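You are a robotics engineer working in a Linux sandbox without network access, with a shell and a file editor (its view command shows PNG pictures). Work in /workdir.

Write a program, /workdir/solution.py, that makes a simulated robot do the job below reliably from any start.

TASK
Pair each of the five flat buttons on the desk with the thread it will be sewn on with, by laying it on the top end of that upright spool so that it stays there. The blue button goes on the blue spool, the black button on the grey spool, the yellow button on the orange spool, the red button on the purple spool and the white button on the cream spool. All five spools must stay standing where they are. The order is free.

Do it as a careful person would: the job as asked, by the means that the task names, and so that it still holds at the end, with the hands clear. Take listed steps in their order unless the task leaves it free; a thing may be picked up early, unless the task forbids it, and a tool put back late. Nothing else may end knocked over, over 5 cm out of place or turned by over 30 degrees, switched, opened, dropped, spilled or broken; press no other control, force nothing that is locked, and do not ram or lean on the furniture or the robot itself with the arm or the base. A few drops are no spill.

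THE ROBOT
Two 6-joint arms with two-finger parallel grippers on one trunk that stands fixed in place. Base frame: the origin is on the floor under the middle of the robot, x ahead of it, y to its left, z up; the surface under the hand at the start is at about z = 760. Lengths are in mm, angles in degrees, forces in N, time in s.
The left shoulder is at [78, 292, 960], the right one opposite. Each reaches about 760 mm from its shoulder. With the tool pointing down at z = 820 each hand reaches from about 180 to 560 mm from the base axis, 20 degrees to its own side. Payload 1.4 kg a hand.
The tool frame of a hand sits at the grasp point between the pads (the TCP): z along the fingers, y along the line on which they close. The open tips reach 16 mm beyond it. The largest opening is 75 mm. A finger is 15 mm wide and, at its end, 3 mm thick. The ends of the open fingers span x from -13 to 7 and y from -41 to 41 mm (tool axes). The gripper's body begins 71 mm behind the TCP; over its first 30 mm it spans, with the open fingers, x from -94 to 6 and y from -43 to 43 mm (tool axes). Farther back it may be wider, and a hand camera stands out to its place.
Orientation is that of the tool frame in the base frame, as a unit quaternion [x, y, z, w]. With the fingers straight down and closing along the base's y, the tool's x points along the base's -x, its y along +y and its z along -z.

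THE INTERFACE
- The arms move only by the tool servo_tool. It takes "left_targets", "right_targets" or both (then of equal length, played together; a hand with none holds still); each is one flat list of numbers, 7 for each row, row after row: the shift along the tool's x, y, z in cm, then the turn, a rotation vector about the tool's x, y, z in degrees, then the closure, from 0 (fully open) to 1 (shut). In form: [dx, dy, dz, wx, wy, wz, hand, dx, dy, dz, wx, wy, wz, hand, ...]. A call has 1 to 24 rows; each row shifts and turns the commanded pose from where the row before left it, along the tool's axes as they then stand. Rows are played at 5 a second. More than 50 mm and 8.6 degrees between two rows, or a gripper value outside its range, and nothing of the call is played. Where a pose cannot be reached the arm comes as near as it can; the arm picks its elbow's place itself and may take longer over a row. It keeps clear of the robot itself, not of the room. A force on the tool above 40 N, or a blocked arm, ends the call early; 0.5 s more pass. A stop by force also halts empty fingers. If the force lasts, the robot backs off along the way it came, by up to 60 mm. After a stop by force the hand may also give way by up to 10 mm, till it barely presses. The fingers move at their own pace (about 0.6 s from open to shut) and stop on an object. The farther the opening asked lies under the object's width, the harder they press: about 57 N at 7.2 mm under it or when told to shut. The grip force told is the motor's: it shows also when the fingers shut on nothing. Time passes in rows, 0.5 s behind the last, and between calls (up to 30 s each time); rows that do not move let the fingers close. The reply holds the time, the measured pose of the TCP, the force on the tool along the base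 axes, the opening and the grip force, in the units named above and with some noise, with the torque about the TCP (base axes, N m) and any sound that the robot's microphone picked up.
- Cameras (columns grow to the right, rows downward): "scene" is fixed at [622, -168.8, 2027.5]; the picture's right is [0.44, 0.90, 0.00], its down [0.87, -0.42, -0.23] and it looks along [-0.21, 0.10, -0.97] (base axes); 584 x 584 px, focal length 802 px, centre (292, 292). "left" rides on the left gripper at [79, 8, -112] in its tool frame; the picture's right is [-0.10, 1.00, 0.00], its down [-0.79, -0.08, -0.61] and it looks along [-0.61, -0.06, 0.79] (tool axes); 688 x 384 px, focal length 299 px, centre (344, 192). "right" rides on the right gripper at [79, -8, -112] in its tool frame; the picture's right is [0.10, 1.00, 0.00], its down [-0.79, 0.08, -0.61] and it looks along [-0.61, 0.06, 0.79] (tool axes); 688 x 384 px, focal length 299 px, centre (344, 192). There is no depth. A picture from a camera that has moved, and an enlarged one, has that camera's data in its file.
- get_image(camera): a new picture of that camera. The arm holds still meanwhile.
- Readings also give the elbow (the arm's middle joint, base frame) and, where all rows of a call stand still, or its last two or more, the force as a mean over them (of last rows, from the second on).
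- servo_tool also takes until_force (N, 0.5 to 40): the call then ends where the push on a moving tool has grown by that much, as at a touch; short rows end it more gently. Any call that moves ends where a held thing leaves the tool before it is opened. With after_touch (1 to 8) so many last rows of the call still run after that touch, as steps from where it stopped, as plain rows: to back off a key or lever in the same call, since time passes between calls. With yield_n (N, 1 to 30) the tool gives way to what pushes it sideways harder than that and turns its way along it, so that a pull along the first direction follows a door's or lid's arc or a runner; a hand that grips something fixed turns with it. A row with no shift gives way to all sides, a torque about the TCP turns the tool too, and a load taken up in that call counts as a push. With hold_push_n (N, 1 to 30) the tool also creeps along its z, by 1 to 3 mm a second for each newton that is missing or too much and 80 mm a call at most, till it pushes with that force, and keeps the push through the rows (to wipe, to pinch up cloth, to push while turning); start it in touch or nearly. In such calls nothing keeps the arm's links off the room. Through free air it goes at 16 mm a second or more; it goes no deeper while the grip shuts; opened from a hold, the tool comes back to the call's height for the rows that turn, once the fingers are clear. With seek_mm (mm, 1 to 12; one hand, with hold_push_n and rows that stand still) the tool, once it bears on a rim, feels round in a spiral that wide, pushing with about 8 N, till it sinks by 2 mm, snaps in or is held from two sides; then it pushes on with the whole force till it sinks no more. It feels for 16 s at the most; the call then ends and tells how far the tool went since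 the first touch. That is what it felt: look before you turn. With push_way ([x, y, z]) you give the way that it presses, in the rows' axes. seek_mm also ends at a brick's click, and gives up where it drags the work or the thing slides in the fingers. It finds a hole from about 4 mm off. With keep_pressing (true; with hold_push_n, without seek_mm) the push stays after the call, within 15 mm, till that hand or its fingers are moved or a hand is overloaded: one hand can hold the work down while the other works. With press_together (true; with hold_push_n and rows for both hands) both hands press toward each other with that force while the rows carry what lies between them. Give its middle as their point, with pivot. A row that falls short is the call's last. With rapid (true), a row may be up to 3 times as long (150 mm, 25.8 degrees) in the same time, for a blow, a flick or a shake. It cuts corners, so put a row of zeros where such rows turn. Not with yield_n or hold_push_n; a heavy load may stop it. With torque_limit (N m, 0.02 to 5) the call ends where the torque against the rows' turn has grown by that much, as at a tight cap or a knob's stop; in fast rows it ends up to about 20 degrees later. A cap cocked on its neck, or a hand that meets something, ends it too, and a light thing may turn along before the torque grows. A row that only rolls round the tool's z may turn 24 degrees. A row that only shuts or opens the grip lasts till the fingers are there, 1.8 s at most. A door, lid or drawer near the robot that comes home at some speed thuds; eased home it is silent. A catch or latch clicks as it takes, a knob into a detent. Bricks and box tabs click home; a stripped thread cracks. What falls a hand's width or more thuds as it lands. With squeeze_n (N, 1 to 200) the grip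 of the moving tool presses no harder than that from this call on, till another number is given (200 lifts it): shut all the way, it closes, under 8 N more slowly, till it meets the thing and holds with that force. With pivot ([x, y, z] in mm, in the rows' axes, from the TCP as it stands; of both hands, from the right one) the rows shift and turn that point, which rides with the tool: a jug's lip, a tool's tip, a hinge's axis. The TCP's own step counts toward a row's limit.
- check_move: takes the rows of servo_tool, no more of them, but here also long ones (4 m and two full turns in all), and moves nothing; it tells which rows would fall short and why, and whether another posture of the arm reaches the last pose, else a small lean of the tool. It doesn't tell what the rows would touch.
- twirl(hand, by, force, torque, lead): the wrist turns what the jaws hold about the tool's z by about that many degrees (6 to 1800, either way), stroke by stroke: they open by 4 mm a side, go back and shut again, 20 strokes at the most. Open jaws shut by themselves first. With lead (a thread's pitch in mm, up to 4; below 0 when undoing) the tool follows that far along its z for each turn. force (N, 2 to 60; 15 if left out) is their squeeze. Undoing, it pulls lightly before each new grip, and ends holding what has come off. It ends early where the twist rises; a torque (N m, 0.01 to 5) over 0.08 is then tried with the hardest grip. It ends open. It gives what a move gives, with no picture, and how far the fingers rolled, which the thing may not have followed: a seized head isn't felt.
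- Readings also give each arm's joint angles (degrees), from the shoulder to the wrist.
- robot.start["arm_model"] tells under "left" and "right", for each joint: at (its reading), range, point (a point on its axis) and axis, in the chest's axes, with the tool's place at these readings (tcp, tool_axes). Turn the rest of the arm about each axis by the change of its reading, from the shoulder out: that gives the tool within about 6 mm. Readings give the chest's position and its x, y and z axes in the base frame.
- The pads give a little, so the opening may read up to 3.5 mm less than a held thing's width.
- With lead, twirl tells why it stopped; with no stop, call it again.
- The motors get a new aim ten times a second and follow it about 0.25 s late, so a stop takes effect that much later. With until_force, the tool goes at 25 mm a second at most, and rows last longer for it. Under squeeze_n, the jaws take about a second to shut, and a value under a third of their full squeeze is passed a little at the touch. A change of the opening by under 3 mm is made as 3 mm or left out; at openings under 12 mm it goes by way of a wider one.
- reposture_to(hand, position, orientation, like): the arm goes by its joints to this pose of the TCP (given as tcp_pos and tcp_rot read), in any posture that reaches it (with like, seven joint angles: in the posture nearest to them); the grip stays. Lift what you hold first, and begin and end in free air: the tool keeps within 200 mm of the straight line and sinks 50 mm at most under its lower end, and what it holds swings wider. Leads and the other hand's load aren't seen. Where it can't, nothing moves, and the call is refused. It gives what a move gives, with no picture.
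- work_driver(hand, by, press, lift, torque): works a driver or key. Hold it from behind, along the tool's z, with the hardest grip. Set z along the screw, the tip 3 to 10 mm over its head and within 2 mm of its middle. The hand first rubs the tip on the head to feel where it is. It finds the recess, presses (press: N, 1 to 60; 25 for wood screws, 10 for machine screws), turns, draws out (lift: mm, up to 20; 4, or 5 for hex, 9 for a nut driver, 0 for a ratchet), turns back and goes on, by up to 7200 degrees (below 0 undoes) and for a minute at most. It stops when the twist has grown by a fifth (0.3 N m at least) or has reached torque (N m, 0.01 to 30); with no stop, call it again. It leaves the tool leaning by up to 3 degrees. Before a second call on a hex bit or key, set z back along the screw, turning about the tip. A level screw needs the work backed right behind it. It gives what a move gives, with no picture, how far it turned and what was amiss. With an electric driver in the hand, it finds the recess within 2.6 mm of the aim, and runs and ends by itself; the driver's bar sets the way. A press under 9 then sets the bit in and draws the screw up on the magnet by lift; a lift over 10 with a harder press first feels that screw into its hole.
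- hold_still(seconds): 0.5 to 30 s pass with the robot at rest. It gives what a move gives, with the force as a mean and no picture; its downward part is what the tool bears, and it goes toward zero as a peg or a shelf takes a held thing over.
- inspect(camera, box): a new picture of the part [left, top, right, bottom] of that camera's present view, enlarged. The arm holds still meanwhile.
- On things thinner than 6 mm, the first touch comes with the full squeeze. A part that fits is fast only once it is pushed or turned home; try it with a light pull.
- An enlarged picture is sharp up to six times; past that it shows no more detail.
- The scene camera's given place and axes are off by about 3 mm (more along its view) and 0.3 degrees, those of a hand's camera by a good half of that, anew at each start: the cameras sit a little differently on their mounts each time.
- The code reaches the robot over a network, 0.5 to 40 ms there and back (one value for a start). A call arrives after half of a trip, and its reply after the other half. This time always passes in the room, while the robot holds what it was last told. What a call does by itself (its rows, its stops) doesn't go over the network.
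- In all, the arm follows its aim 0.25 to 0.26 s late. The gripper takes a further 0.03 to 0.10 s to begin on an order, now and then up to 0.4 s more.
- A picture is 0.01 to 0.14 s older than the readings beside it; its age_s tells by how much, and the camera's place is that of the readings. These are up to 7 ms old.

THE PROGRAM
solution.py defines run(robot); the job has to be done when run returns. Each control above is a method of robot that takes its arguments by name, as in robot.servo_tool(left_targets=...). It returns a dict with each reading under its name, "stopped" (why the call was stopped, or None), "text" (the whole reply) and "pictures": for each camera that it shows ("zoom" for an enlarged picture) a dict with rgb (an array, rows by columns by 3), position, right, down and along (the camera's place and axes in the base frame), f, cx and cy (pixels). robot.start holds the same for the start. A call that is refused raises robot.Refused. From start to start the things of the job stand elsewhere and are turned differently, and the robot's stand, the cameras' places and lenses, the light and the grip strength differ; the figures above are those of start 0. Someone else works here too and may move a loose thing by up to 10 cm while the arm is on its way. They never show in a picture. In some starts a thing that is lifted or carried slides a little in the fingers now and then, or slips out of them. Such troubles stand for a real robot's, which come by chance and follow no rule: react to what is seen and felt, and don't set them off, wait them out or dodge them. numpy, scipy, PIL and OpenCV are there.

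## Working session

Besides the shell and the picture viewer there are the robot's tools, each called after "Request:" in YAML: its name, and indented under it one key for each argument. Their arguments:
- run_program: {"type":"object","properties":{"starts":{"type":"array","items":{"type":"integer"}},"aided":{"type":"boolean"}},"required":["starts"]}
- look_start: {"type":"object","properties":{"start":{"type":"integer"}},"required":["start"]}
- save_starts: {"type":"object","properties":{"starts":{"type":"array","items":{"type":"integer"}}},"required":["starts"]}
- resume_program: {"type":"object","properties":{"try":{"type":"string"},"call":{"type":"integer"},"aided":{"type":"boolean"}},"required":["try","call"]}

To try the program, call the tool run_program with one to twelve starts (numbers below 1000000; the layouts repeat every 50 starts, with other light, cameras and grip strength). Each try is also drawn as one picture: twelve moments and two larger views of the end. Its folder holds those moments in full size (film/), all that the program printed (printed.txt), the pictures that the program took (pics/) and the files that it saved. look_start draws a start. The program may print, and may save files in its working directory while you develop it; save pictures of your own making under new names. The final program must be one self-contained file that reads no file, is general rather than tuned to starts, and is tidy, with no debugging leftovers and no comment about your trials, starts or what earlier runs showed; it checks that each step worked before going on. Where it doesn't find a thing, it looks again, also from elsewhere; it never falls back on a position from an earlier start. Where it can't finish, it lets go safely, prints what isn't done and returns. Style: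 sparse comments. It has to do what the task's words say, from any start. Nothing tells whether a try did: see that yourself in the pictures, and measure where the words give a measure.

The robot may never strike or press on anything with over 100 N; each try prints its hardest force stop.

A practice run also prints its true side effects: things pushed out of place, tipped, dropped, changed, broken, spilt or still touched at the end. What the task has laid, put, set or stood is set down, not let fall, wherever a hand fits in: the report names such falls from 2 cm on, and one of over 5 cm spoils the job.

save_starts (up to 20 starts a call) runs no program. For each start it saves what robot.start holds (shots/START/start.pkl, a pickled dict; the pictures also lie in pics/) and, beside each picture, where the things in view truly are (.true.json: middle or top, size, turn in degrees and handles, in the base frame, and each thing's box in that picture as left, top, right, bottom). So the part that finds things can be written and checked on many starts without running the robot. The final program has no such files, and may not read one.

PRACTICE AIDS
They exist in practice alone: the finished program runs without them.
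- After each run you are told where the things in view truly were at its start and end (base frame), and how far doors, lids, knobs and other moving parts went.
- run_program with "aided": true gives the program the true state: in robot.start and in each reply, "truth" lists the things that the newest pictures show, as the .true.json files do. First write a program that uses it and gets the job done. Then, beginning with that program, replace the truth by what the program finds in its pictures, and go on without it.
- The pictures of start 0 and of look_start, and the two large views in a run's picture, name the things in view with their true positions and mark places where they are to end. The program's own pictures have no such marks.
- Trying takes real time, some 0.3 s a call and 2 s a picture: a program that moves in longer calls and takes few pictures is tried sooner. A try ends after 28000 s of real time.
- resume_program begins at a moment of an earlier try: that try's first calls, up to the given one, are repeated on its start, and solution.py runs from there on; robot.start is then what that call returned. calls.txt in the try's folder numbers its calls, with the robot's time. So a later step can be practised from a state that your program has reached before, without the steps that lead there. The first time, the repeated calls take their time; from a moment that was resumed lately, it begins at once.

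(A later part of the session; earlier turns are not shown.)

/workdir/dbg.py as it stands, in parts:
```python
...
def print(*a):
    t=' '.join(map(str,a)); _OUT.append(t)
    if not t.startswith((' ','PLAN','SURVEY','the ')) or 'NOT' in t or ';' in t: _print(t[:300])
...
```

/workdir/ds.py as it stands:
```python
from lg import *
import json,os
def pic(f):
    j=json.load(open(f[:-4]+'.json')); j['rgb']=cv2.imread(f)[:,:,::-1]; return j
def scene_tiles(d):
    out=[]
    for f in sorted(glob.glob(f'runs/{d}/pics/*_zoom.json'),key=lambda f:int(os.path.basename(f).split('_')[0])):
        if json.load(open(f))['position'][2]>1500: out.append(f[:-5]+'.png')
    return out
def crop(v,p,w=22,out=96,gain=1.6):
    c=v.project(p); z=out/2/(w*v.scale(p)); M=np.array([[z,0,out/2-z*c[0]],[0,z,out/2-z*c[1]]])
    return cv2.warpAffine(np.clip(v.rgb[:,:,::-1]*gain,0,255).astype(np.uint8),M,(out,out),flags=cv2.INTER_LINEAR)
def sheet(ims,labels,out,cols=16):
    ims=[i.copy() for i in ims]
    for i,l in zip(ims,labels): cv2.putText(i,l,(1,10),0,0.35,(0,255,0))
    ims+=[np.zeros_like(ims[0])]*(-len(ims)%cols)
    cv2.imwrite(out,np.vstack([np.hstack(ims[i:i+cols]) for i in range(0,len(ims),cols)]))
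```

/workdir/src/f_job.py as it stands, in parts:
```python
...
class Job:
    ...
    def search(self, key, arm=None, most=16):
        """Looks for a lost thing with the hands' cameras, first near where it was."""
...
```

```bash
cd /workdir && cat src/d_arm.py; cat dbg.py mk.sh ed.py
```

```text
def attitude(heading, tilt):
    """The tool's axes with level pads and the fingers leaning forward from straight down."""
    return turn([0, 0, heading]) @ turn([0, 180 - tilt, 0])


def finger(corners, side, opening):
    return (corners + [0, opening / 2, 0]) * [1, side, 1]


class Arm:
    """One arm: its kinematics, its motions, and the error of its readings against the map."""

    JOINTS = [0, 1, 3, 4, 5, 6]
    DEAD_BAND = np.array([0.15, 0.5, 0.25, 0.2, 0.15, 0.15])
    MOST_DOUBT = np.array([8.0] * 3 + [3.0] * 3)

    def __init__(self, robot, side):
        self.robot, self.side = robot, side
        self.outward = 1 if side == "left" else -1
        start = robot.start
        model = {key: np.array(value) for key, value in start["arm_model"][side].items()}
        chest, chest_axes = np.array(start["chest position"]), np.array(start["chest axes"]).T
        self.zero, self.limits = model["at"][self.JOINTS], model["range"][self.JOINTS]
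        self.joint_axes = unit(model["axis"][self.JOINTS] @ chest_axes.T)
        self.joint_points = model["point"][self.JOINTS] @ chest_axes.T + chest
        self.zero_pose = (chest + chest_axes @ model["tcp"],
                          Rotation.from_matrix(chest_axes @ model["tool_axes"].T).as_matrix())
        self.take_reading(start)
        self.aim, self.gap = self.reading, FULL_OPENING
        camera, (p, r) = View(start["pictures"][side]), self.reading
        self.camera_place, self.camera_axes = r.T @ (camera.eye - p), camera.axes @ r
        self.lead = np.outer([-1, 1], self.DEAD_BAND)  # by how much each joint trails, going down and up
        self.forget_error()
        self.mount_shift = np.zeros(3)  # the camera's true place less its given one, in the tool frame
        self.held = None  # place and axis of the held button in the tool frame
        self.grip = None  # its key, and the place and tilt at which it was picked
        self.parked = self.calibrated = False

    def forget_error(self):
        self.shift, self.twist, self.doubt = np.zeros(3), np.eye(3), np.diag(self.MOST_DOUBT ** 2)

    def take_reading(self, reply):
        self.reading = (np.array(reply[f"{self.side}_tcp_pos"], float),
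                        Rotation.from_quat(reply[f"{self.side}_tcp_rot"]).as_matrix())
        self.joints = np.array(reply[f"{self.side}_joint angles"], float)[self.JOINTS]
        self.opening = reply[f"{self.side}_opening"]

    @property
    def rotation(self):
        return self.reading[1] @ self.twist

    @property
    def holding(self):
        return self.held is not None and self.opening > 2

    def to_map(self, points):
        return self.reading[0] + self.shift + points @ self.rotation.T

    def to_tool(self, points):
        return (points - self.reading[0] - self.shift) @ self.rotation

    def reading_for(self, point, place, rotation):
        """What the arm reads when a point of the tool is at this place on the map."""
        return place - rotation @ point - self.shift, rotation @ self.twist.T

    def correct(self, error, doubt):
        self.shift = self.shift + error[:3]
        self.twist = self.reading[1].T @ turn(error[3:]) @ self.rotation
        self.doubt = doubt

    def forward(self, joints):
        r, t, axes, points = np.eye(3), np.zeros(3), [], []
        for axis, point, angle in zip(self.joint_axes, self.joint_points, joints - self.zero):
            axes.append(r @ axis)
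            points.append(r @ point + t)
            step = turn(axes[-1] * angle)
            r, t = step @ r, step @ (t - points[-1]) + points[-1]
        p = r @ self.zero_pose[0] + t
        return p, r @ self.zero_pose[1], np.vstack([np.cross(np.radians(axes), p - points).T, np.transpose(axes)])

    def inverse(self, p, r, joints):
        for _ in range(25):
            at, facing, slope = self.forward(joints)
            miss = np.r_[p - at, turn_of(r @ facing.T)]
            if np.abs(miss).max() < 0.002:
                return joints
            step = np.linalg.lstsq(slope, miss, rcond=None)[0]
            joints = joints + step / max(1, np.abs(step).max() / 20)
        return None

    def bearing(self, place):
        d = place - self.joint_points[0]
        return np.degrees(np.arctan2(d[1], d[0]))

    def posture(self, point, place, rotation):
        """Joint angles for a pose, or None if it lies near a limit or needs a straight arm."""
        seed = np.array([-self.outward * self.bearing(place), 25, 95, 30, 90, 0])
        joints = self.inverse(*self.reading_for(point, place, rotation), seed)
        if joints is None or joints[2] < 32 or np.any(np.abs(joints - self.limits.mean(axis=1))
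                                                      > np.ptp(self.limits, axis=1) / 2 - 4):
            return None
        return joints

    def play(self, rows, aim, **options):
        closure = float(np.clip(1 - self.gap / FULL_OPENING, 0, 1))
        targets = [float(value) for row in rows for value in (*row, closure)]
        before = self.reading
        reply = self.robot.servo_tool(**{f"{self.side}_targets": targets}, **options)
        self.take_reading(reply)
        self.aim, self.parked = self.reading if reply["stopped"] else aim, False
        moved = np.linalg.norm(self.reading[0] - before[0])
        turned = np.linalg.norm(turn_of(self.reading[1] @ before[1].T))
        sideways = unit(np.cross(UP, self.reading[0] - self.joint_points[0]))
        drift, swivel = 0.25 + 0.02 * moved + 0.06 * turned, 0.15 + 0.004 * moved + 0.03 * turned
        self.doubt = self.doubt + np.diag([drift ** 2] * 3 + [swivel ** 2] * 3)
        self.doubt[:3, :3] += 2.0 ** 2 * np.outer(sideways, sideways)  # play in the first joint
        cap = np.minimum(self.MOST_DOUBT / np.sqrt(np.diag(self.doubt)), 1)
        self.doubt *= np.outer(cap, cap)
        if reply["stopped"]:
            raise Setback(f"the {self.side} arm was stopped: {reply['stopped']}")

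    def glide(self, p, r, pace):
        """Shifts the commanded pose along a line, easing in and out; pace is in mm a row."""
        p0, r0 = self.aim
        spin = turn_of(r0.T @ r)
        count = int(np.ceil(1.5 * max(np.linalg.norm(p - p0) / pace, np.linalg.norm(spin) / 8, 0.1)))
        if count > 24:
            self.glide((p0 + p) / 2, r0 @ turn(spin / 2), pace)
            return self.glide(p, r, pace)
        s = np.linspace(0, 1, count + 1)
        s = s * s * (3 - 2 * s)
        rows = [[*(r0 @ turn(spin * a)).T @ (p - p0) * (b - a) / 10, *spin * (b - a)] for a, b in zip(s, s[1:])]
        self.play(rows, (p, r))

    def travel(self, point, place, rotation, pace=45):
        self.lead = np.outer([-1, 1], self.DEAD_BAND)
        self.glide(*self.reading_for(point, place, rotation), pace)

    def step(self, point, place, rotation, pace=12, learn=0.6):
        """A short move, aimed beyond its goal by what the joints' friction will take."""
        start = self.inverse(*self.reading, self.joints)
        goal = self.inverse(*self.reading_for(point, place, rotation), self.joints)
        if start is None or goal is None:
            raise Setback(f"the {self.side} arm cannot reach {np.round(place)}")
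        ways = np.array([goal < start - 0.05, goal > start + 0.05])
        lead = np.where(ways.any(axis=0), (ways * self.lead).sum(axis=0), self.lead.mean(axis=0))
        self.glide(*self.forward(goal + lead)[:2], pace)
        end = self.inverse(*self.reading, self.joints)
        self.trace = start, goal, lead, end
        if end is not None:
            stuck = np.abs(end - start) < 0.2 * np.abs(goal - start)
            more = learn * (goal - end + stuck * np.sign(goal - start) * 0.15)
            self.lead = np.sort(np.clip(self.lead + ways * more, -2, 2), axis=0)

    def touch_down(self, point, place, rotation):
        """Lowers the hand in short steps until the desk stops it, then eases the pressure."""
        self.step(point, place + 3 * UP, rotation, learn=0)
        for depth in (0, 2.5, 5, 7.5, 10):
            before = self.reading[0][2]
            self.step(point, place - depth * UP, rotation, learn=0)
            if depth and before - self.reading[0][2] < 1 and (self.to_map(point) - place)[2] < 0.6 * depth - 0.5:
                break
        self.step(point, np.r_[place[:2], self.to_map(point)[2] - 0.7], rotation, learn=0)

    def set_gap(self, gap, **options):
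        self.gap = gap
        self.play([[0] * 6] * 2, self.aim, **options)

    def rise(self):
        """Lifts the fingers straight up to where they clear the spools."""
        tip = self.to_map(TIP)
        if tip[2] < TRAVEL_HEIGHT - 12:
            self.step(TIP, np.r_[tip[:2], TRAVEL_HEIGHT], self.rotation, pace=20, learn=0)

    def park(self):
        if not self.parked:
            self.rise()
            self.gap = FULL_OPENING
            tip = self.to_map(TIP)
            if tip[2] < 900 and abs(tip[1]) < 400:
                self.travel(TIP, np.r_[tip[:2] + 0.2 * (self.joint_points[0] - tip)[:2], 910], self.rotation)
            self.travel(TIP, np.array([225, 500 * self.outward, 960]), attitude(50 * self.outward, 0))
            self.parked = True
            if np.linalg.norm(self.shift) > 20 or np.linalg.norm(turn_of(self.twist)) > 9:
                self.forget_error()

    def look(self, middle=None, span=None, masked=True):
        """A picture in the map's frame, with the hand masked; enlarged to a span round a place if given."""
        if middle is None:
            picture = self.robot.get_image(camera=self.side)["pictures"][self.side]
        else:
            whole = self.robot.start["pictures"][self.side]
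            x, y, depth = self.camera_axes @ (self.to_tool(middle) - self.camera_place)
            size = np.array(whole["rgb"].shape[1::-1])
            half = size / 2 * np.clip(whole["f"] * span / max(depth, 50) / size[1], 1 / 6, 1)
            centre = np.clip([whole["cx"], whole["cy"]] + whole["f"] * np.array([x, y]) / max(depth, 50),
                             half, size - half)
            box = [float(value) for value in (*(centre - half), *(centre + half))]
            picture = self.robot.inspect(camera=self.side, box=box)["pictures"]["zoom"]
        view = View(picture)
        r = view.axes.T @ self.camera_axes
        self.reading = view.eye - r @ self.camera_place, r
        view.displace(self.rotation @ r.T, self.reading[0], self.shift + self.rotation @ self.mount_shift)
        if masked:
            for side in (-1, 1):
                view.hide(self.to_map(finger(FINGER_END, side, self.opening)), 1)
                view.hide(self.to_map(finger(FINGER_ROOT, side, self.opening)), 2)
            view.hide(self.to_map(PALM), 2)
            if self.held:
                view.hide(self.to_map(turned_points(RIM[0], *self.held)), 0.8)
        return view

    def calibrate(self):
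        """Finds the camera's true place on the hand from the outlines of the open fingers."""
        def outlines(place, _):
            for side in (-1, 1):
                corners = place + finger(FINGER_OUTLINE, side, FULL_OPENING) @ self.rotation.T
                yield *along_path(view, corners, 90, closed=False), 0

        view = self.look(self.to_map(np.array([-2.0, 0, 9])), 64, masked=False)
        guesses = [self.to_map(np.array([x, y, 0])) for x in (-2.5, 0, 2.5) for y in (-2, 0, 2)]
        s = max((fit_outlines(view, "hand", outlines, guess, UP, 0.01, 3) for guess in guesses), key=lambda s: s.merit)
        shift = self.to_tool(s.place)
        if s.support.min() > 0.7 and np.linalg.norm(shift) < 12:
            self.mount_shift, self.calibrated = -shift, True




# ---- debug wrapper
import time,pickle,traceback
np.set_printoptions(suppress=True,precision=1,linewidth=200)
LOG=[];T0=time.time();STATE={'truth':None,'n':0,'t':0}
def _draw(v,s,gain=1.5,out=260):
    c=v.project(s.place-(0 if s.kind=='button' else 25)*s.axis); w=(22 if s.kind=='button' else 42)*s.scale; z=out/2/w
    M=np.array([[z,0,out/2-z*c[0]],[0,z,out/2-z*c[1]]])
    im=cv2.warpAffine(np.clip(v.rgb[:,:,::-1]*gain,0,255).astype(np.uint8),M,(out,out),flags=cv2.INTER_AREA)
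    for pts,nor,sg in silhouettes(v,SHAPE[s.kind],s.place,s.axis):
        u=v.project(pts)
        for p,ok in zip(u@M[:,:2].T+M[:,2],v.shows(u)): cv2.circle(im,(int(p[0]*8),int(p[1]*8)),6,(0,255,0) if ok else (0,0,255),-1,cv2.LINE_AA,3)
    cv2.putText(im,str(STATE['n']),(3,14),0,0.5,(255,255,255))
    return im
def _s(s): return f"{s.kind} {s.place} lean{turn_between(s.axis,UP)[:2]} sup{(s.support*100).astype(int)} vis{(s.visible*100).astype(int)} m{s.merit:.2f}"+('' if s.colour is None else f" col{np.round(s.colour*100).astype(int)}")
def _wrap(cls,name,after=None,before=None):
    f=getattr(cls,name)
    def g(*a,**k):
        if before: before(*a,**k)
        r=f(*a,**k)
        if after: after(r,*a,**k)
        return r
    setattr(cls,name,g)
IMS=[]
def _look(v,arm,*a,**k):
    STATE['view']=v;STATE['n']+=1
    LOG.append(dict(n=STATE['n'],jpg=cv2.imencode('.png',v.rgb.astype(np.uint8))[1],eye=v.eye,axes=v.axes,f=v.f,centre=v.centre,hidden=cv2.imencode('.png',v.hidden)[1],tcp=arm.to_map(np.zeros(3)),rot=arm.rotation,opening=arm.opening,held=arm.held,side=arm.side,places=dict(STATE['job'].desk.places),args=a,truth=STATE['truth']))
_wrap(Arm,'look',_look)
def _reg0(d,arm,seen,sure): STATE['old']=(arm.shift.copy(),arm.rotation.copy(),dict(d.places))
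def _reg(r,d,arm,seen,sure):
    o=STATE['old']
    for k,s in seen.items():
        print(f"   #{STATE['n']} {'ok ' if k in r else 'OUT'} {k[1]} {_s(s)} mv{(d.places[k]-o[2].get(k,d.places[k]))[:2] if k in d.places else ''}")
        if sure: IMS.append(_draw(STATE['view'],s))
    print(f"   #{STATE['n']} dshift{arm.shift-o[0]} dtw{turn_of(arm.rotation@o[1].T)} shift{arm.shift} sd{np.sqrt(np.diag(arm.doubt))}")
_wrap(Desk,'register',_reg,_reg0)
STEPS=[]
def _step(r,arm,point,place,rotation,**k):
    STEPS.append((arm.side,arm.trace,k,arm.to_map(point)-place,STATE['t']))
    print(f"  step to {place} miss{arm.to_map(point)-place} rot{turn_of(arm.rotation@rotation.T)} F{STATE['reply'][arm.side+'_force']}")
_wrap(Arm,'step',_step)
_wrap(Arm,'travel',lambda r,arm,point,place,rotation,**k:print(f"  travel {arm.side} to {place} miss{arm.to_map(point)-place} t={STATE['t']}"))
_wrap(Arm,'set_gap',lambda r,arm,gap,**k:print(f"  gap {gap} -> {arm.opening} force {STATE['reply'][arm.side+'_finger_force']}",_tr()))
_wrap(Job,'plan',lambda r,j,name,arms:print('PLAN',name,r[0].side,r[1],round(r[2]),'real',round(time.time()-T0)))
def _hold(r,j,arm):
    s=j.last
    print(f"   #{STATE['n']} HELD {arm.held[0]} axis{arm.held[1]*57.3} fit{arm.to_tool(s.place)} {(s.axis@arm.rotation*57.3)[:2]} open {arm.opening} sup{s.support[0]:.2f} m{s.merit:.2f}"); IMS.append(_draw(STATE['view'],s))
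_m=measure
def measure(*a,**k):
    STATE['s']=_m(*a,**k); return STATE['s']
def _la(r,j,arm,key,*a):
    if not r: print(f"   #{STATE['n']} LOOKFAIL {key} {_s(j.last)}"); IMS.append(255-_draw(STATE['view'],j.last))
_wrap(Job,'look_at',_la)
_wrap(Job,'check_hold',_hold)
_wrap(Arm,'calibrate',lambda r,arm:print(f"  #{STATE['n']} CALIB {arm.side} {arm.calibrated} {arm.mount_shift}"))
def _home(r,j,arm,key,point,rotation,height,*a,**k): print(f"  HOME {key[1]} h={height} {r} miss{arm.to_map(point)-j.desk.places[key]-height*UP}")
_wrap(Job,'home_in',_home)
def _fix(r,j,arm,key): print(f"   target in tool {arm.to_tool(j.desk.places[key])} tip z {arm.to_map(TIP)[2]-DESK:.1f}")
_wrap(Job,'fix_on',_fix)
def _tr():
    return ''
def _ident(r,d,seen,doubt):
    for s in seen:
        k=[k for k in r if r[k] is s]
        if not k or doubt<10: print('    seen',k[0][1] if k else '-----',_s(s))
_wrap(Desk,'identify',_ident)
_wrap(Desk,'survey',lambda r,d:print('SURVEY lost',d.lost,'paired',[n for n in PAIRS if d.paired(n)],'real',round(time.time()-T0)))
_wrap(Job,'__init__',before=lambda j,r:STATE.update(job=j))
class Spy:
    def __init__(s,r): s.r=r
    def __getattr__(s,n):
        f=getattr(s.r,n)
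        if n in('start','Refused'): return f
        def g(*a,**k):
            x=f(*a,**k)
            if 'truth' in x: STATE['truth']=x['truth']
            if 't' in x: STATE['reply']=x;STATE['t']=x['t']
            if x.get('stopped') or 'sound' in x.get('text','').lower() or 'hear' in x.get('text','').lower(): print('!!!!',n,x['text'][:600])
            return x
        return g
_run=run
_print=print;_OUT=[]
def print(*a):
    t=' '.join(map(str,a)); _OUT.append(t)
    if not t.startswith((' ','PLAN','SURVEY','the ')) or 'NOT' in t or ';' in t: _print(t[:300])
def run(robot):
    try: _run(Spy(robot))
    except Exception: traceback.print_exc(); print(traceback.format_exc())
    pickle.dump(LOG,open('log.pkl','wb')); pickle.dump(STEPS,open('steps.pkl','wb'))
    for p in range(0,len(IMS),30):
        ims=IMS[p:p+30]; ims+=[np.zeros_like(ims[0])]*(-len(ims)%6)
        cv2.imwrite(f'fits{p//30}.jpg',np.vstack([np.hstack(ims[i:i+6]) for i in range(0,len(ims),6)]))
    print(('.'*99+'\n')*0+'end real',round(time.time()-T0),'t',STATE['t'])
    open('log.txt','w').write('\n'.join(_OUT))
cd /workdir; cat src/*.py "$@" > solution.py; python -c "import solution"
def sub(f,a,b,n=1):
    f={'h':'src/a_head.py','v':'src/b_vision.py','c':'src/c_find.py','a':'src/d_arm.py','m':'src/e_map.py','j':'src/f_job.py'}.get(f,f)
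    s=open(f).read(); assert s.count(a)>=1,(f,a)
    if n==1: assert s.count(a)==1,(f,a,s.count(a))
    open(f,'w').write(s.replace(a,b))
```

```bash
cd /workdir && cat src/b_vision.py
```

```text
class View:
    """A picture, its camera's pose, and a mask of what stands in front of the desk's things."""

    def __init__(self, picture):
        self.rgb = np.asarray(picture["rgb"], np.float32)
        self.eye = np.array(picture["position"], float)
        u, _, vt = np.linalg.svd(np.array([picture[k] for k in ("right", "down", "along")], float))
        self.axes = u @ vt
        self.f = picture["f"]
        self.centre = np.array([picture["cx"], picture["cy"]]) - 0.5
        self.size = np.array(self.rgb.shape[1::-1])
        self.hidden = np.zeros(self.rgb.shape[:2], np.uint8)
        self.blurred = {0: self.rgb}

    def displace(self, rotation, about, shift):
        self.eye = about + rotation @ (self.eye - about) + shift
        self.axes = self.axes @ rotation.T

    def project(self, points):
        d = (points - self.eye) @ self.axes.T
        return self.centre + self.f * d[..., :2] / np.maximum(d[..., 2:], 1.0)

    def scale(self, point):
        return self.f / max((point - self.eye) @ self.axes[2], 1.0)

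    def on_level(self, point, z):
        return self.eye + (point - self.eye) * (z - self.eye[2]) / (point[2] - self.eye[2])

    def footprint(self, z, area):
        """The part of an area at height z that the picture shows, or None."""
        x, y = (np.arange(area[0][i], area[1][i] + 8, 8) for i in (0, 1))
        grid = np.stack(np.broadcast_arrays(x[None, :], y[:, None], z), axis=-1)
        shown = grid[self.shows(self.project(grid))][:, :2]
        return np.array([shown.min(axis=0) - 8, shown.max(axis=0) + 8]) if len(shown) else None

    def sample(self, pixels, blur=0):
        if blur not in self.blurred:
            self.blurred[blur] = cv2.GaussianBlur(self.rgb, (0, 0), blur)
        pixels = pixels.astype(np.float32)
        return cv2.remap(self.blurred[blur], pixels[..., 0], pixels[..., 1], cv2.INTER_LINEAR,
                         borderMode=cv2.BORDER_REPLICATE)

    def hide(self, points, margin):
        hull = cv2.convexHull(np.int32(np.clip(self.project(points), -2e4, 2e4)))
        cv2.fillConvexPoly(self.hidden, hull, 1)
        width = 2 * margin * self.scale(points[0])
        cv2.polylines(self.hidden, [hull], True, 1, int(np.clip(width, 1, 100)))

    def shows(self, pixels, border=3):
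        inside = np.all((pixels > border) & (pixels < self.size - 1 - border), axis=-1)
        at = np.clip(pixels, 0, self.size - 1).round().astype(int)
        return inside & (self.hidden[at[..., 1], at[..., 0]] == 0)


@dataclass
class Sighting:
    kind: str
    place: np.ndarray
    axis: np.ndarray
    spread: np.ndarray  # covariance of the place and of the axis' two tilts
    support: np.ndarray  # for each outline, the share of its visible part that lies on an edge
    visible: np.ndarray
    merit: float
    scale: float
    colour: np.ndarray = None
    level: float = None  # the height at which it must be

    @property
    def sound(self):
        if self.kind == "button":
            return self.visible[0] > 0.5 and self.support[0] > 0.65 and self.merit > 0.33 * self.visible[0]
        return self.visible[2] > 0.3 and self.support[2] > 0.55 and (self.support[0] > 0.5 or self.visible[0] < 0.5)


def along_path(view, corners, count, closed=True):
    """Points spread evenly over a path in the picture, and the path's normals there."""
    if closed:
        corners = np.vstack([corners, corners[:1]])
    pixels = view.project(corners)
    steps = np.diff(pixels, axis=0)
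    length = np.r_[0, np.cumsum(np.linalg.norm(steps, axis=1))]
    at = (np.arange(count) + 0.5) * length[-1] / count
    points = np.stack([np.interp(at, length, corners[:, i]) for i in range(3)], axis=1)
    tangent = unit(steps[np.searchsorted(length, at) - 1])
    return points, tangent[:, ::-1] * [1, -1]


def silhouettes(view, shape, place, axis):
    for circles, sign, count in shape:
        points = turned_points(circles, place, axis)
        pixels = view.project(points)
        hull = cv2.convexHull(np.float32(pixels - pixels.mean(axis=0)), returnPoints=False)[:, 0]
        yield *along_path(view, points[hull], count), sign


def find_edges(view, pixels, normals, reach, sign):
    """Offset and strength of the likeliest edge along each normal."""
    blur = float(np.clip(round(reach / 2) / 2, 0.5, 4))
    offsets = np.linspace(-reach, reach, 33)
    step = offsets[1] - offsets[0]
    half = max(step, 0.6)
    out, side = normals[:, None], normals[:, None, ::-1] * [1, -1]
    line = pixels[:, None] + offsets[:, None] * out
    rise = sum(view.sample(line + s * side - half * out, blur) - view.sample(line + s * side + half * out, blur)
               for s in (-1.2 * blur, 0, 1.2 * blur))
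    rise *= 0.42 * np.hypot(blur, 0.6 * half) / half
    # Shadows change the brightness alone, so a change of hue counts for more.
    strength = np.sqrt(rise.mean(axis=2) ** 2 + 4 * rise.var(axis=2))
    if sign:
        strength *= sign * rise[..., 1:].sum(axis=2) > 0
    mid = strength[:, 1:-1]
    merit = (mid >= strength[:, :-2]) * (mid > strength[:, 2:]) * mid / (mid + 12)
    merit *= np.exp(-2 * (offsets[1:-1] / reach) ** 2)
    rows, best = np.arange(len(pixels)), merit.argmax(axis=1) + 1
    a, b, c = (strength[rows, best + i] for i in (-1, 0, 1))
    fine = np.clip((a - c) / (2 * np.minimum(a - 2 * b + c, -1e-6)), -0.5, 0.5)
    return offsets[best] + step * fine, b * (merit.max(axis=1) > 0)


def fit_outlines(view, kind, outlines, place, axis, tilt_doubt, search):
    """Shifts and tilts a model until its outlines lie on the picture's edges."""
    first_place, first_axis = place, axis
    prior = np.diag([30.0 ** -2] * 3 + [tilt_doubt ** -2] * 2)
    for round_, width in enumerate(np.maximum(search * np.array([1, 1, 0.7, 0.5, 0.3, 0, 0]), 0.7)):
        scale = view.scale(place)
        reach = max(width * scale, 2.0)
        a, b = across(axis)
        slopes, misses, strengths, seen = [], [], [], []
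        for points, normals, sign in outlines(place, axis):
            pixels = view.project(points)
            miss, strength = find_edges(view, pixels, normals, reach, sign)
            motions = [*np.eye(3), *(np.cross(np.radians(w), points - place) for w in (a, b))]
            slopes.append(np.stack([((view.project(points + 0.1 * m) - pixels) * normals).sum(axis=1) * 10
                                    for m in motions], axis=1))
            seen.append(view.shows(pixels))
            misses.append(miss)
            strengths.append(seen[-1] * strength)
        slope, miss, strength = map(np.concatenate, (slopes, misses, strengths))
        weight = strength ** 2 / (strength ** 2 + 36)
        noise = max(reach / 5, 0.4)
        back = turn_between(axis, first_axis)
        pull = prior @ np.r_[first_place - place, back @ a, back @ b]
        step = np.zeros(5)
        for _ in range(5):
            w = weight / (1 + ((miss - slope @ step) / noise) ** 2) ** (1 if round_ < 3 else 2) / (2 * noise) ** 2
            information = slope.T @ (slope * w[:, None]) + prior
            step = np.linalg.solve(information, slope.T @ (w * miss) + pull)
        place, axis = place + step[:3], turn(step[3] * a + step[4] * b) @ axis
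    close = max(0.2 * scale, 0.85)
    support = [np.sum((np.abs(m - s @ step) < close) & (e > 3)) / max(v.sum(), 1)
               for s, m, e, v in zip(slopes, misses, strengths, seen)]
    merit = np.mean(strength / (strength + 15) / (1 + ((miss - slope @ step) / close) ** 2))
    return Sighting(kind, place, axis, np.linalg.inv(information), np.array(support),
                    np.array([v.mean() for v in seen]), merit, scale)


def best_overlay(view, kind, place, axis, reach, depth):
    """Tries the outline at each shift within reach and each range within a share; returns the best place."""
    scale, centre = view.scale(place), view.project(place)
    pitch = max((0.3 if kind == "button" else 0.45) * scale, 0.7)
    samples = [((pixel - centre) / pitch, round(np.arctan2(normal[1], normal[0]) * 12 / np.pi), sign)
               for points, normals, sign in silhouettes(view, SHAPE[kind], place, axis)
               for pixel, normal in zip(view.project(points), normals)]
    offsets = np.array([sample[0] for sample in samples])
    n, extent = int(reach * scale / pitch) + 1, np.abs(offsets).max()
    border = int(extent * (1 + depth)) + 2
    cells = np.arange(-n - border, n + border + 1) * pitch
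    pixels = centre + np.stack(np.meshgrid(cells, cells), axis=-1)
    patch, shown = view.sample(pixels, float(np.clip(round(1.2 * pitch) / 2, 0.5, 4))), view.shows(pixels)
    gx, gy = (cv2.Sobel(patch, -1, *d) / 4 for d in ((1, 0), (0, 1)))
    mix = np.float32(4 / 3 * np.eye(3) - 1 / 3)  # the same weighting of hue as in find_edges
    xx, yy, xy = (((a @ mix) * b).sum(axis=2) for a, b in ((gx, gx), (gy, gy), (gx, gy)))
    edge = np.sqrt(xx + yy)
    edge = edge / (edge + 12) / (xx + yy + 1e-3) ** 2
    responses = {}
    for way, sign in {sample[1:] for sample in samples}:
        c, s = np.float32([np.cos(way * np.pi / 12), np.sin(way * np.pi / 12)])
        response = edge * (c * c * xx + 2 * c * s * xy + s * s * yy) ** 2
        if sign:
            response *= sign * (c * gx[..., 1:] + s * gy[..., 1:]).sum(axis=2) < 0
        responses[way, sign] = np.where(shown, response, 0.15)
    best = -1, place
    for size in np.linspace(1 - depth, 1 + depth, 2 * int(depth * extent / 1.5) + 3):
        corners = np.round(offsets * size).astype(int) + border
        score = sum(responses[sample[1:]][y:y + 2 * n + 1, x:x + 2 * n + 1] for (x, y), sample in zip(corners, samples))
        if score.max() > best[0]:
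            row, column = np.unravel_index(score.argmax(), score.shape)
            moved = place + np.array([column - n, row - n]) @ view.axes[:2] * pitch / scale
            best = score.max(), view.eye + (moved - view.eye) / size
    return best[1]


def measure(view, kind, place, axis=UP, reach=3.0, depth=0.08, tilt_doubt=4.0):
    """The best fit of a button or spool near a given place."""
    def outlines(p, a):
        return silhouettes(view, SHAPE[kind], p, a)

    place = best_overlay(view, kind, place, axis, reach, depth)
    return fit_outlines(view, kind, outlines, place, axis, tilt_doubt, 1.0 if kind == "button" else 2.0)


def circle_kernel(radius, pitch, width):
    n = int((radius + 3 * width) / pitch)
    y, x = np.mgrid[-n:n + 1, -n:n + 1].astype(np.float32) * pitch
    kernel = np.exp(-0.5 * ((np.hypot(x, y) - radius) / width) ** 2)
    return kernel / kernel.sum(), np.arctan2(y, x)


def candidates(view, kind, z, area, most):
    """Places at height z that look round like a button, or like a spool's pale core."""
    def correlate(image, kernel):
        return cv2.filter2D(image, -1, kernel, borderType=cv2.BORDER_CONSTANT)

    area = view.footprint(z, area)
    if area is None:
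        return []
    pitch = 0.5 if kind == "spool" else 0.8
    x, y = (np.arange(area[0][i], area[1][i], pitch) for i in (0, 1))
    grid = np.stack(np.broadcast_arrays(x[None, :], y[:, None], z), axis=-1)
    pixels = view.project(grid)
    shown = view.shows(pixels)
    blur = min(round(view.scale(grid.mean(axis=(0, 1))) * pitch) / 2, 3)
    plan = cv2.GaussianBlur(view.sample(pixels, blur), (0, 0), 0.8)
    gx, gy = (cv2.Sobel(plan, -1, *d) * shown[..., None] / (8 * pitch) for d in ((1, 0), (0, 1)))
    sizes, scores = (0.9, 1.0, 1.12), []
    if kind == "spool":
        gx, gy = gx[..., 1:].mean(axis=2), gy[..., 1:].mean(axis=2)
        norm = 2 * (np.hypot(gx, gy) + 2)
        for size in sizes:
            rings = [(sign, *circle_kernel(r * size, pitch, 0.45)) for r, sign in ((5.0, 1), (7.2, -1))]
            scores.append(sum(sign * (correlate(gx / norm, k * np.cos(t)) + correlate(gy / norm, k * np.sin(t)))
                              for sign, k, t in rings))
    else:
        xx, yy, xy = ((a * b).mean(axis=2) for a, b in ((gx, gx), (gy, gy), (gx, gy)))
        norm = xx + yy + 3
        for size in sizes:
            k, t = circle_kernel(11 * size, pitch, 0.6)
            scores.append(correlate((xx - yy) / norm, k * np.cos(2 * t)) + correlate(2 * xy / norm, k * np.sin(2 * t)))
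    score = np.max(scores, axis=0)
    found = []
    while len(found) < most and score.max() > (0.27 if kind == "spool" else 0.4):
        row, column = np.unravel_index(score.argmax(), score.shape)
        found.append(grid[row, column])
        cv2.circle(score, (int(column), int(row)), int(10 / pitch), 0, -1)
    return found
```

```bash
cd /workdir && grep -n "SURVEY\|seen\|PLAN" runs/012_start27/log.txt | cut -c1-200 | head -150
```

```text
3:    seen blue spool [ 520.7 -250.   818. ] lean[0.1 0.2] sup[ 89 100 100  87] vis[100 100 100 100] m0.69 col[-36 -37 -73]
4:    seen orange spool [520.4 -66.2 818. ] lean[0.  0.2] sup[ 91 100 100  96] vis[100 100 100 100] m0.64 col[-18  60  75]
5:    seen purple spool [455.5  23.4 818. ] lean[-0.   0.1] sup[ 95 100 100  62] vis[100 100 100 100] m0.63 col[-50  38 -84]
6:    seen grey spool [ 466.8 -164.4  818. ] lean[0.1 0.1] sup[ 83 100  94  93] vis[100 100 100 100] m0.61 col[-45  -5 -11]
7:    seen cream spool [522.4 192.8 818. ] lean[-0.2  0.1] sup[100 100  93  93] vis[100 100 100 100] m0.58 col[-13   1  10]
8:    seen white button [419.7 229.3 761.9] lean[ 0.4 -0.3] sup[100] vis[100] m0.77 col[55 -4 -7]
9:    seen yellow button [ 437.6 -137.7  761.9] lean[-1.   0.6] sup[89] vis[100] m0.71 col[ 48  16 154]
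10:    seen black button [ 398.4 -191.2  761.9] lean[-0.4  0.4] sup[100] vis[100] m0.71 col[-117   -4  -10]
11:    seen red button [349.3  88.  761.9] lean[-0.1  0. ] sup[100] vis[100] m0.67 col[ 18 114  -5]
12:    seen blue button [ 363.7 -325.5  761.9] lean[-0.1  0.1] sup[100] vis[100] m0.64 col[ 20 -68 -73]
13:    seen ----- button [ 675.4 -306.3  761.9] lean[ 0.  -1.2] sup[75] vis[100] m0.47 col[42  3 10]
14:SURVEY lost set() paired [] real 27
15:PLAN blue right 12 -3 real 27
23:PLAN blue right 12 -3 real 33
46:    seen blue spool [ 520.7 -250.   818. ] lean[0.1 0.2] sup[ 89 100 100  90] vis[100 100 100 100] m0.70 col[-36 -38 -73]
47:    seen orange spool [520.4 -66.2 818. ] lean[-0.   0.2] sup[ 89 100 100  90] vis[100 100 100 100] m0.64 col[-19  59  76]
48:    seen purple spool [455.4  23.4 818. ] lean[-0.1  0. ] sup[ 97 100 100  65] vis[100 100 100 100] m0.63 col[-48  38 -84]
49:    seen grey spool [ 466.8 -164.4  818. ] lean[0.1 0.1] sup[ 83 100  93  93] vis[100 100 100 100] m0.61 col[-44  -6 -11]
50:    seen cream spool [522.4 192.8 818. ] lean[-0.1  0.1] sup[100 100  94  93] vis[100 100 100 100] m0.58 col[-13   1  10]
51:    seen white button [419.7 229.3 761.9] lean[ 0.5 -0.3] sup[100] vis[100] m0.77 col[55 -4 -7]
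52:    seen yellow button [ 437.6 -137.7  761.9] lean[-0.8  0.6] sup[90] vis[100] m0.72 col[ 48  16 153]
53:    seen black button [ 398.4 -191.2  761.9] lean[-0.4  0.4] sup[100] vis[100] m0.71 col[-118   -4  -10]
54:    seen blue button [ 421.3 -286.2  761.9] lean[0. 1.] sup[100] vis[100] m0.68 col[ 22 -73 -74]
55:    seen red button [349.3  88.  761.9] lean[-0.1 -0.1] sup[100] vis[100] m0.67 col[ 18 114  -4]
56:    seen ----- button [ 676.  -306.6  761.9] lean[-0.4 -0.7] sup[73] vis[100] m0.47 col[41  4 15]
57:SURVEY lost set() paired [] real 71
58:PLAN black right 18 11 real 71
65:PLAN black right 18 11 real 75
106:    seen ----- button [ 623.6 -192.4  777.9] lean[-0.2 -1.2] sup[70] vis[100] m0.38 col[-46  17 110]
107:    seen ----- button [ 626.6 -191.2  759.2] lean[ 0.5 -0.9] sup[81] vis[100] m0.42 col[37 18 95]
140:    seen blue spool [ 520.7 -250.   818. ] lean[0.1 0.1] sup[ 89 100 100  90] vis[100 100 100 100] m0.70 col[-36 -38 -73]
141:    seen orange spool [520.4 -66.2 818. ] lean[0.1 0.2] sup[ 89 100 100  87] vis[100 100 100 100] m0.64 col[-18  60  77]
142:    seen purple spool [455.4  23.4 818. ] lean[-0.1  0.1] sup[ 97 100 100  65] vis[100 100 100 100] m0.63 col[-48  39 -84]
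143:    seen cream spool [522.4 192.8 818. ] lean[-0.1  0.1] sup[100 100  93  96] vis[100 100 100 100] m0.58 col[-14   1   9]
144:    seen white button [419.7 229.3 761.9] lean[ 0.4 -0.4] sup[100] vis[100] m0.77 col[55 -4 -6]
145:    seen yellow button [ 437.6 -137.7  761.9] lean[-1.4  0.4] sup[89] vis[100] m0.72 col[ 49  16 154]
146:    seen blue button [ 421.3 -286.2  761.9] lean[0.4 0.6] sup[98] vis[100] m0.68 col[ 21 -72 -75]
147:    seen red button [349.3  88.  761.9] lean[-0.  0.] sup[100] vis[100] m0.67 col[ 18 114  -4]
148:    seen black button [ 468.7 -164.8  819.9] lean[-1.1 -2.3] sup[93] vis[100] m0.62 col[-113   -4   -9]
149:    seen ----- button [ 675.4 -306.4  761.9] lean[ 0.6 -0.9] sup[71] vis[100] m0.47 col[42  3 10]
150:SURVEY lost set() paired ['black'] real 148
151:PLAN yellow left 42 -30 real 150
154:    seen ----- button [ 527.9 -149.4  804.2] lean[ 0.3 -1.3] sup[70] vis[100] m0.44 col[ -6  17 100]
155:    seen ----- button [ 536.  -147.7  841.3] lean[1. 2.] sup[79] vis[100] m0.51 col[12 17 87]
156:    seen ----- button [590.3 -27.4 780. ] lean[-0.  -1.5] sup[85] vis[100] m0.54 col[  2  18 108]
164:PLAN yellow left 42 -30 real 161
167:    seen ----- button [ 515.8 -242.9  765.7] lean[-1.  -0.9] sup[76] vis[100] m0.41 col[-60 -35 -74]
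210:    seen ----- button [547.2 -85.7 821.1] lean[-1.3  0.7] sup[76] vis[100] m0.36 col[34 17 93]
211:    seen ----- button [661.5 -53.5 762.9] lean[ 1.3 -0.2] sup[73] vis[100] m0.47 col[ -9  20 121]
256:    seen blue spool [ 520.7 -250.   818. ] lean[0.1 0.1] sup[ 89 100 100  90] vis[100 100 100 100] m0.70 col[-36 -36 -73]
257:    seen purple spool [455.5  23.4 818. ] lean[-0.   0.2] sup[ 93 100 100  62] vis[100 100 100 100] m0.63 col[-51  38 -83]
258:    seen cream spool [522.4 192.8 818. ] lean[-0.1  0.1] sup[100 100  91  96] vis[100 100 100 100] m0.58 col[-14   1  10]
259:    seen yellow button [522.4 -66.1 819.9] lean[ 0.8 -2. ] sup[98] vis[100] m0.78 col[ 53  16 160]
260:    seen white button [419.7 229.3 761.9] lean[ 0.5 -0.3] sup[100] vis[100] m0.77 col[55 -4 -7]
261:    seen blue button [ 421.3 -286.2  761.9] lean[0.4 0.3] sup[96] vis[100] m0.68 col[ 22 -73 -74]
262:    seen red button [349.3  88.  761.9] lean[-0.1 -0. ] sup[100] vis[100] m0.67 col[ 18 113  -5]
263:    seen black button [ 476.2 -184.8  761.9] lean[ 0.1 -0.3] sup[92] vis[100] m0.60 col[-114   -4  -10]
264:    seen ----- button [ 676.1 -306.6  761.9] lean[-0.4 -0.7] sup[73] vis[100] m0.48 col[40  4 15]
265:SURVEY lost {('spool', 'grey')} paired ['yellow'] real 242
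266:PLAN red left 12 -22 real 242
271:PLAN red left 12 -22 real 247
311:    seen ----- button [512.  -55.9 779. ] lean[ 0.8 -1.2] sup[65] vis[100] m0.33 col[-35  66  73]
341:    seen blue spool [ 520.7 -250.   818. ] lean[0.1 0.2] sup[ 89 100 100  90] vis[100 100 100 100] m0.70 col[-35 -39 -73]
342:    seen cream spool [522.4 192.8 818. ] lean[-0.1  0.1] sup[100 100  91  93] vis[100 100 100 100] m0.58 col[-14   1  10]
343:    seen yellow button [522.4 -66.1 819.9] lean[ 0.6 -1.8] sup[98] vis[100] m0.78 col[ 52  15 159]
344:    seen white button [419.7 229.3 761.9] lean[ 0.4 -0.4] sup[100] vis[100] m0.77 col[55 -4 -7]
345:    seen red button [454.6  23.8 819.9] lean[0.1 0.4] sup[98] vis[100] m0.68 col[ 29 138   1]
346:    seen blue button [ 421.3 -286.2  761.9] lean[0.3 0.5] sup[98] vis[100] m0.68 col[ 22 -74 -75]
347:    seen black button [ 476.2 -184.8  761.9] lean[ 0.2 -0.3] sup[92] vis[100] m0.60 col[-114   -5  -10]
348:    seen ----- button [ 675.4 -306.2  761.9] lean[-0.2 -1.1] sup[71] vis[100] m0.47 col[41  3 10]
349:SURVEY lost {('spool', 'grey')} paired ['yellow', 'red'] real 317
350:PLAN white left 12 -7 real 317
355:PLAN white left 12 -7 real 321
439:    seen blue spool [ 520.7 -250.   818. ] lean[0.1 0.2] sup[ 89 100 100  90] vis[100 100 100 100] m0.70 col[-36 -37 -73]
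440:    seen yellow button [522.5 -66.1 819.9] lean[ 0.2 -2.4] sup[96] vis[100] m0.77 col[ 53  15 152]
441:    seen white button [523.1 193.2 819.9] lean[0.1 0.8] sup[92] vis[100] m0.76 col[67 -4 -8]
442:    seen blue button [ 421.3 -286.2  761.9] lean[0.2 0.4] sup[98] vis[100] m0.68 col[ 22 -73 -74]
443:    seen red button [454.6  23.8 819.9] lean[0.1 0.5] sup[98] vis[100] m0.68 col[ 29 138   1]
444:    seen black button [ 476.2 -184.8  761.9] lean[ 0.2 -0.2] sup[90] vis[100] m0.60 col[-114   -5   -9]
445:    seen ----- button [ 675.4 -306.3  761.9] lean[-0.2 -1.1] sup[71] vis[100] m0.47 col[43  3 10]
446:SURVEY lost {('spool', 'grey')} paired ['yellow', 'red', 'white'] real 400
451:PLAN blue right 12 1 real 404
456:PLAN blue right 12 1 real 406
489:    seen ----- button [ 637.7 -184.8  745.5] lean[-2.1 -0.4] sup[90] vis[79] m0.37 col[42 17 91]
490:    seen ----- button [ 626.3 -141.8  763.6] lean[-0.  -0.2] sup[70] vis[100] m0.39 col[-28  10  80]
491:    seen ----- button [ 710.  -328.   740.7] lean[-0.  -0.3] sup[79] vis[100] m0.47 col[-37  10  79]
492:    seen ----- button [ 624.  -168.4  767. ] lean[ 1.  -0.3] sup[71] vis[100] m0.39 col[13 16 91]
493:    seen ----- button [ 663.5 -151.7  748.5] lean[ 1.4 -0.3] sup[68] vis[100] m0.38 col[-42  16 111]
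524:    seen orange spool [ 623.8 -113.8  818. ] lean[0.8 1.3] sup[60 25 63 65] vis[100 100 100 100] m0.25 col[45 14 88]
525:    seen yellow button [522.4 -66.1 819.9] lean[ 1.  -1.7] sup[100] vis[100] m0.78 col[ 53  15 160]
526:    seen white button [523.1 193.2 819.9] lean[0.1 0.9] sup[93] vis[100] m0.77 col[68 -4 -8]
527:    seen red button [454.6  23.8 819.9] lean[0.1 0.6] sup[98] vis[100] m0.68 col[ 30 139   1]
528:    seen blue button [ 521.2 -250.   819.9] lean[ 0.1 -0.4] sup[92] vis[100] m0.68 col[ 27 -75 -75]
529:    seen black button [ 476.2 -184.8  761.9] lean[ 0.3 -0.4] sup[95] vis[100] m0.60 col[-114   -4  -10]
530:    seen ----- button [ 676.3 -306.9  761.9] lean[-0.9 -0.4] sup[76] vis[100] m0.48 col[37  5 18]
531:SURVEY lost {('spool', 'grey')} paired ['blue', 'red', 'white'] real 466
541:    seen yellow button [532.7 -81.  761.9] lean[ 0.3 -2.2] sup[96] vis[100] m0.77 col[ 53  15 152]
542:    seen white button [523.1 193.2 819.9] lean[0.1 0.8] sup[90] vis[100] m0.76 col[68 -4 -8]
543:    seen blue button [ 521.3 -250.   819.9] lean[ 0.  -0.3] sup[95] vis[100] m0.68 col[ 26 -75 -75]
544:    seen red button [454.6  23.8 819.9] lean[0.3 0.5] sup[98] vis[100] m0.68 col[ 30 139   2]
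545:    seen black button [ 468.7 -164.8  819.9] lean[-0.9 -2.1] sup[93] vis[100] m0.61 col[-115   -4   -8]
546:    seen ----- button [ 675.4 -306.3  761.9] lean[-0.  -1.1] sup[71] vis[100] m0.47 col[42  3 10]
547:    seen ----- button [520.9 -66.8 761.9] lean[-0.9 -0.7] sup[71] vis[100] m0.38 col[-44  59  72]
548:SURVEY lost {('spool', 'orange')} paired ['blue', 'black', 'red', 'white'] real 490
550:    seen ----- button [ 653.3 -118.9  753.8] lean[-0.6 -1.6] sup[87] vis[90] m0.34 col[26 18 91]
560:    seen orange spool [ 624.  -113.6  818. ] lean[2.  0.3] sup[52 29 57 56] vis[100 100 100 100] m0.25 col[43 14 91]
561:    seen yellow button [522.4 -66.1 819.9] lean[ 0.9 -1.8] sup[100] vis[100] m0.77 col[ 52  16 160]
562:    seen white button [523.1 193.2 819.9] lean[0.2 0.8] sup[92] vis[100] m0.77 col[68 -4 -7]
563:    seen blue button [ 521.2 -250.   819.9] lean[ 0.2 -0.1] sup[92] vis[100] m0.67 col[ 27 -75 -75]
564:    seen red button [454.6  23.9 819.9] lean[0.4 0.4] sup[98] vis[100] m0.67 col[ 27 137   1]
565:    seen black button [ 468.5 -165.1  819.9] lean[ 0.2 -0.4] sup[92] vis[100] m0.60 col[-113   -4  -10]
566:    seen ----- button [ 675.3 -306.3  761.9] lean[-0.  -1.5] sup[76] vis[100] m0.47 col[41  3 10]
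567:SURVEY lost set() paired ['blue', 'black', 'red', 'white'] real 516
569:    seen ----- button [634.  -53.8 779.2] lean[-0.7 -1.8] sup[68] vis[100] m0.48 col[ 15  19 110]
575:PLAN yellow right 36 16 real 522
577:    seen ----- button [633.9 -53.7 781. ] lean[-1.  -1.7] sup[76] vis[100] m0.49 col[ 13  19 109]
583:PLAN yellow right 36 16 real 527
587:    seen yellow button [532.7 -81.1 761.9] lean[ 0.7 -1.8] sup[98] vis[100] m0.77 col[ 53  16 159]
588:    seen white button [523.1 193.2 819.9] lean[0.1 0.8] sup[90] vis[100] m0.77 col[68 -4 -7]
589:    seen blue button [ 521.3 -250.   819.9] lean[-0.1 -0.2] sup[95] vis[100] m0.68 col[ 26 -74 -75]
590:    seen red button [454.6  23.9 819.9] lean[0.6 0.2] sup[93] vis[100] m0.67 col[ 29 138   2]
591:    seen black button [ 468.5 -165.1  819.9] lean[-0.1  0. ] sup[95] vis[100] m0.60 col[-113   -5   -9]
592:    seen ----- button [ 675.4 -306.3  761.9] lean[-0.2 -1.3] sup[71] vis[100] m0.47 col[42  3 10]
593:    seen ----- button [520.9 -66.8 761.9] lean[-0.6 -0.9] sup[70] vis[100] m0.38 col[-43  57  76]
594:SURVEY lost {('spool', 'orange')} paired ['blue', 'black', 'red', 'white'] real 548
```

```bash
cd /workdir && cat t17.py; cat runs/01[12]_start*/log.txt | grep "seen" | grep " spool " | python -c "
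import sys,re,numpy as np
r=[]
for l in sys.stdin:
    m=re.search(r'seen (\S+) spool \[(.*?)\].*sup\[(.*?)\] vis\[(.*?)\] m([\d.]+)',l)
    r.append((float(m[5]),m[1],m[2],m[3],m[4]))
r.sort()
print(len(r))
for x in r[:50]: print(x)
"
```

```text
from ds import *
class R: pass
for d,lo,hi in (('010_start4',0,9),('010_start1',0,7)):
    T=scene_tiles(d); r=R(); r.start=dict(pictures=dict(scene=pic(f'runs/{d}/pics/000_scene.png')))
    it=iter(T); r.inspect=lambda **k:dict(pictures=dict(zoom=pic(next(it))))
    desk=Desk(r); idf=desk.identify
    def ident(seen,doubt):
        o=idf(seen,doubt)
        print(d,' | '.join(f"{[k[1] for k in o if o[k] is s] or '--'}{s.kind[0]} {s.place[0]:.0f},{s.place[1]:.0f} m{s.merit:.2f} c{min(colour_cost(s.colour,k) for k in COLOURS if k[0]==s.kind):.0f}".replace("'",'') for s in seen))
        return o
    desk.identify=ident
    for k in range(hi): desk.survey()
204
(0.25, 'orange', ' 623.8 -113.8  818. ', '60 25 63 65', '100 100 100 100')
(0.25, 'orange', ' 624.  -113.6  818. ', '52 29 57 56', '100 100 100 100')
(0.3, '-----', ' 662.9 -123.7  826. ', '64 50 55 56', '100 100 100 100')
(0.48, 'cream', '476.2 218.7 818. ', ' 72 100  95  96', '100 100 100 100')
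(0.48, 'cream', '476.2 218.7 818. ', ' 72 100  95  96', '100 100 100 100')
(0.48, 'cream', '476.2 218.7 818. ', ' 72 100  96  93', '100 100 100 100')
(0.48, 'cream', '476.2 218.7 818. ', ' 75 100  94  96', '100 100 100 100')
(0.48, 'cream', '476.2 218.7 818. ', ' 75 100  95  90', '100 100 100 100')
(0.49, 'cream', '490.9 186.2 818. ', ' 72 100  89  87', '100 100 100 100')
(0.49, 'cream', '490.9 186.2 818. ', ' 72 100  89  90', '100 100 100 100')
(0.49, 'cream', '490.9 186.2 818. ', ' 72 100  93  90', '100 100 100 100')
(0.49, 'cream', '490.9 186.2 818. ', ' 75 100  92  87', '100 100 100 100')
(0.49, 'cream', '490.9 186.2 818. ', ' 75 100  93  87', '100 100 100 100')
(0.54, 'cream', '517.2 284.6 818. ', ' 85 100  97  96', '100 100 100 100')
(0.54, 'cream', '577.2 115.3 818. ', ' 87 100  77  87', '100 100 100 100')
(0.54, 'cream', '577.3 115.3 818. ', ' 87 100  76  90', '100 100 100 100')
(0.54, 'cream', '577.3 115.3 818. ', ' 87 100  77  93', '100 100 100 100')
(0.54, 'cream', '577.3 115.3 818. ', ' 87 100  78  87', '100 100 100 100')
(0.54, 'cream', '577.3 115.3 818. ', ' 87 100  80  93', '100 100 100 100')
(0.54, 'grey', ' 541.8 -198.   818. ', '100 100  81  84', '100 100 100 100')
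(0.54, 'grey', ' 541.8 -198.   818. ', '100 100  82  84', '100 100 100 100')
(0.55, 'cream', '517.2 284.6 818. ', ' 85 100  97  93', '100 100 100 100')
(0.55, 'cream', '517.2 284.6 818. ', ' 85 100  97  93', '100 100 100 100')
(0.55, 'cream', '517.2 284.6 818. ', ' 87 100  97  96', '100 100 100 100')
(0.55, 'cream', '517.2 284.6 818. ', ' 87 100  98  93', '100 100 100 100')
(0.55, 'grey', ' 442.8 -182.   818. ', ' 77 100  83 100', '100 100 100 100')
(0.55, 'grey', ' 442.8 -182.   818. ', ' 77 100  84  93', '100 100 100 100')
(0.55, 'grey', ' 442.8 -182.   818. ', ' 77 100  84  96', '100 100 100 100')
(0.55, 'grey', ' 442.8 -182.   818. ', ' 77 100  85  93', '100 100 100 100')
(0.55, 'grey', ' 442.8 -182.   818. ', ' 77 100  89  96', '100 100 100 100')
(0.55, 'grey', ' 442.9 -182.   818. ', ' 77 100  87  90', '100 100 100 100')
(0.55, 'purple', '555.7  92.9 818. ', '100 100 100  71', '100 100 100 100')
(0.56, 'cream', '453.1 287.4 818. ', ' 93 100  92  87', '100 100 100 100')
(0.56, 'cream', '453.2 287.4 818. ', ' 91 100  92  90', '100 100 100 100')
(0.56, 'cream', '453.2 287.4 818. ', ' 91 100  93  90', '100 100 100 100')
(0.56, 'cream', '453.2 287.4 818. ', ' 91 100  93  90', '100 100 100 100')
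(0.56, 'cream', '453.2 287.4 818. ', ' 91 100  94  93', '100 100 100 100')
(0.56, 'grey', ' 459.7 -163.9  818. ', '100 100  92  75', '100 100 100 100')
(0.56, 'grey', ' 501.  -227.8  818. ', '100 100  84  62', '100 100 100 100')
(0.56, 'grey', ' 501.  -227.8  818. ', '100 100  85  68', '100 100 100 100')
(0.56, 'purple', '555.7  92.9 818. ', '100 100 100  65', '100 100 100 100')
(0.56, 'purple', '555.7  92.9 818. ', '100 100 100  68', '100 100 100 100')
(0.56, 'purple', '555.7  93.  818. ', '100 100 100  59', '100 100 100 100')
(0.57, 'cream', '558.7 197.2 818. ', ' 75 100  97  90', '100 100 100 100')
(0.57, 'cream', '558.7 197.2 818. ', ' 75 100  97  90', '100 100 100 100')
(0.57, 'cream', '558.7 197.2 818. ', ' 75 100  98  90', '100 100 100 100')
(0.57, 'cream', '558.7 197.2 818. ', ' 75 100  98  90', '100 100 100 100')
(0.57, 'cream', '558.7 197.2 818. ', ' 75 100 100  87', '100 100 100 100')
(0.57, 'grey', ' 459.7 -163.9  818. ', '100 100  88  81', '100 100 100 100')
(0.58, 'cream', '522.4 192.8 818. ', '100 100  91  93', '100 100 100 100')
```

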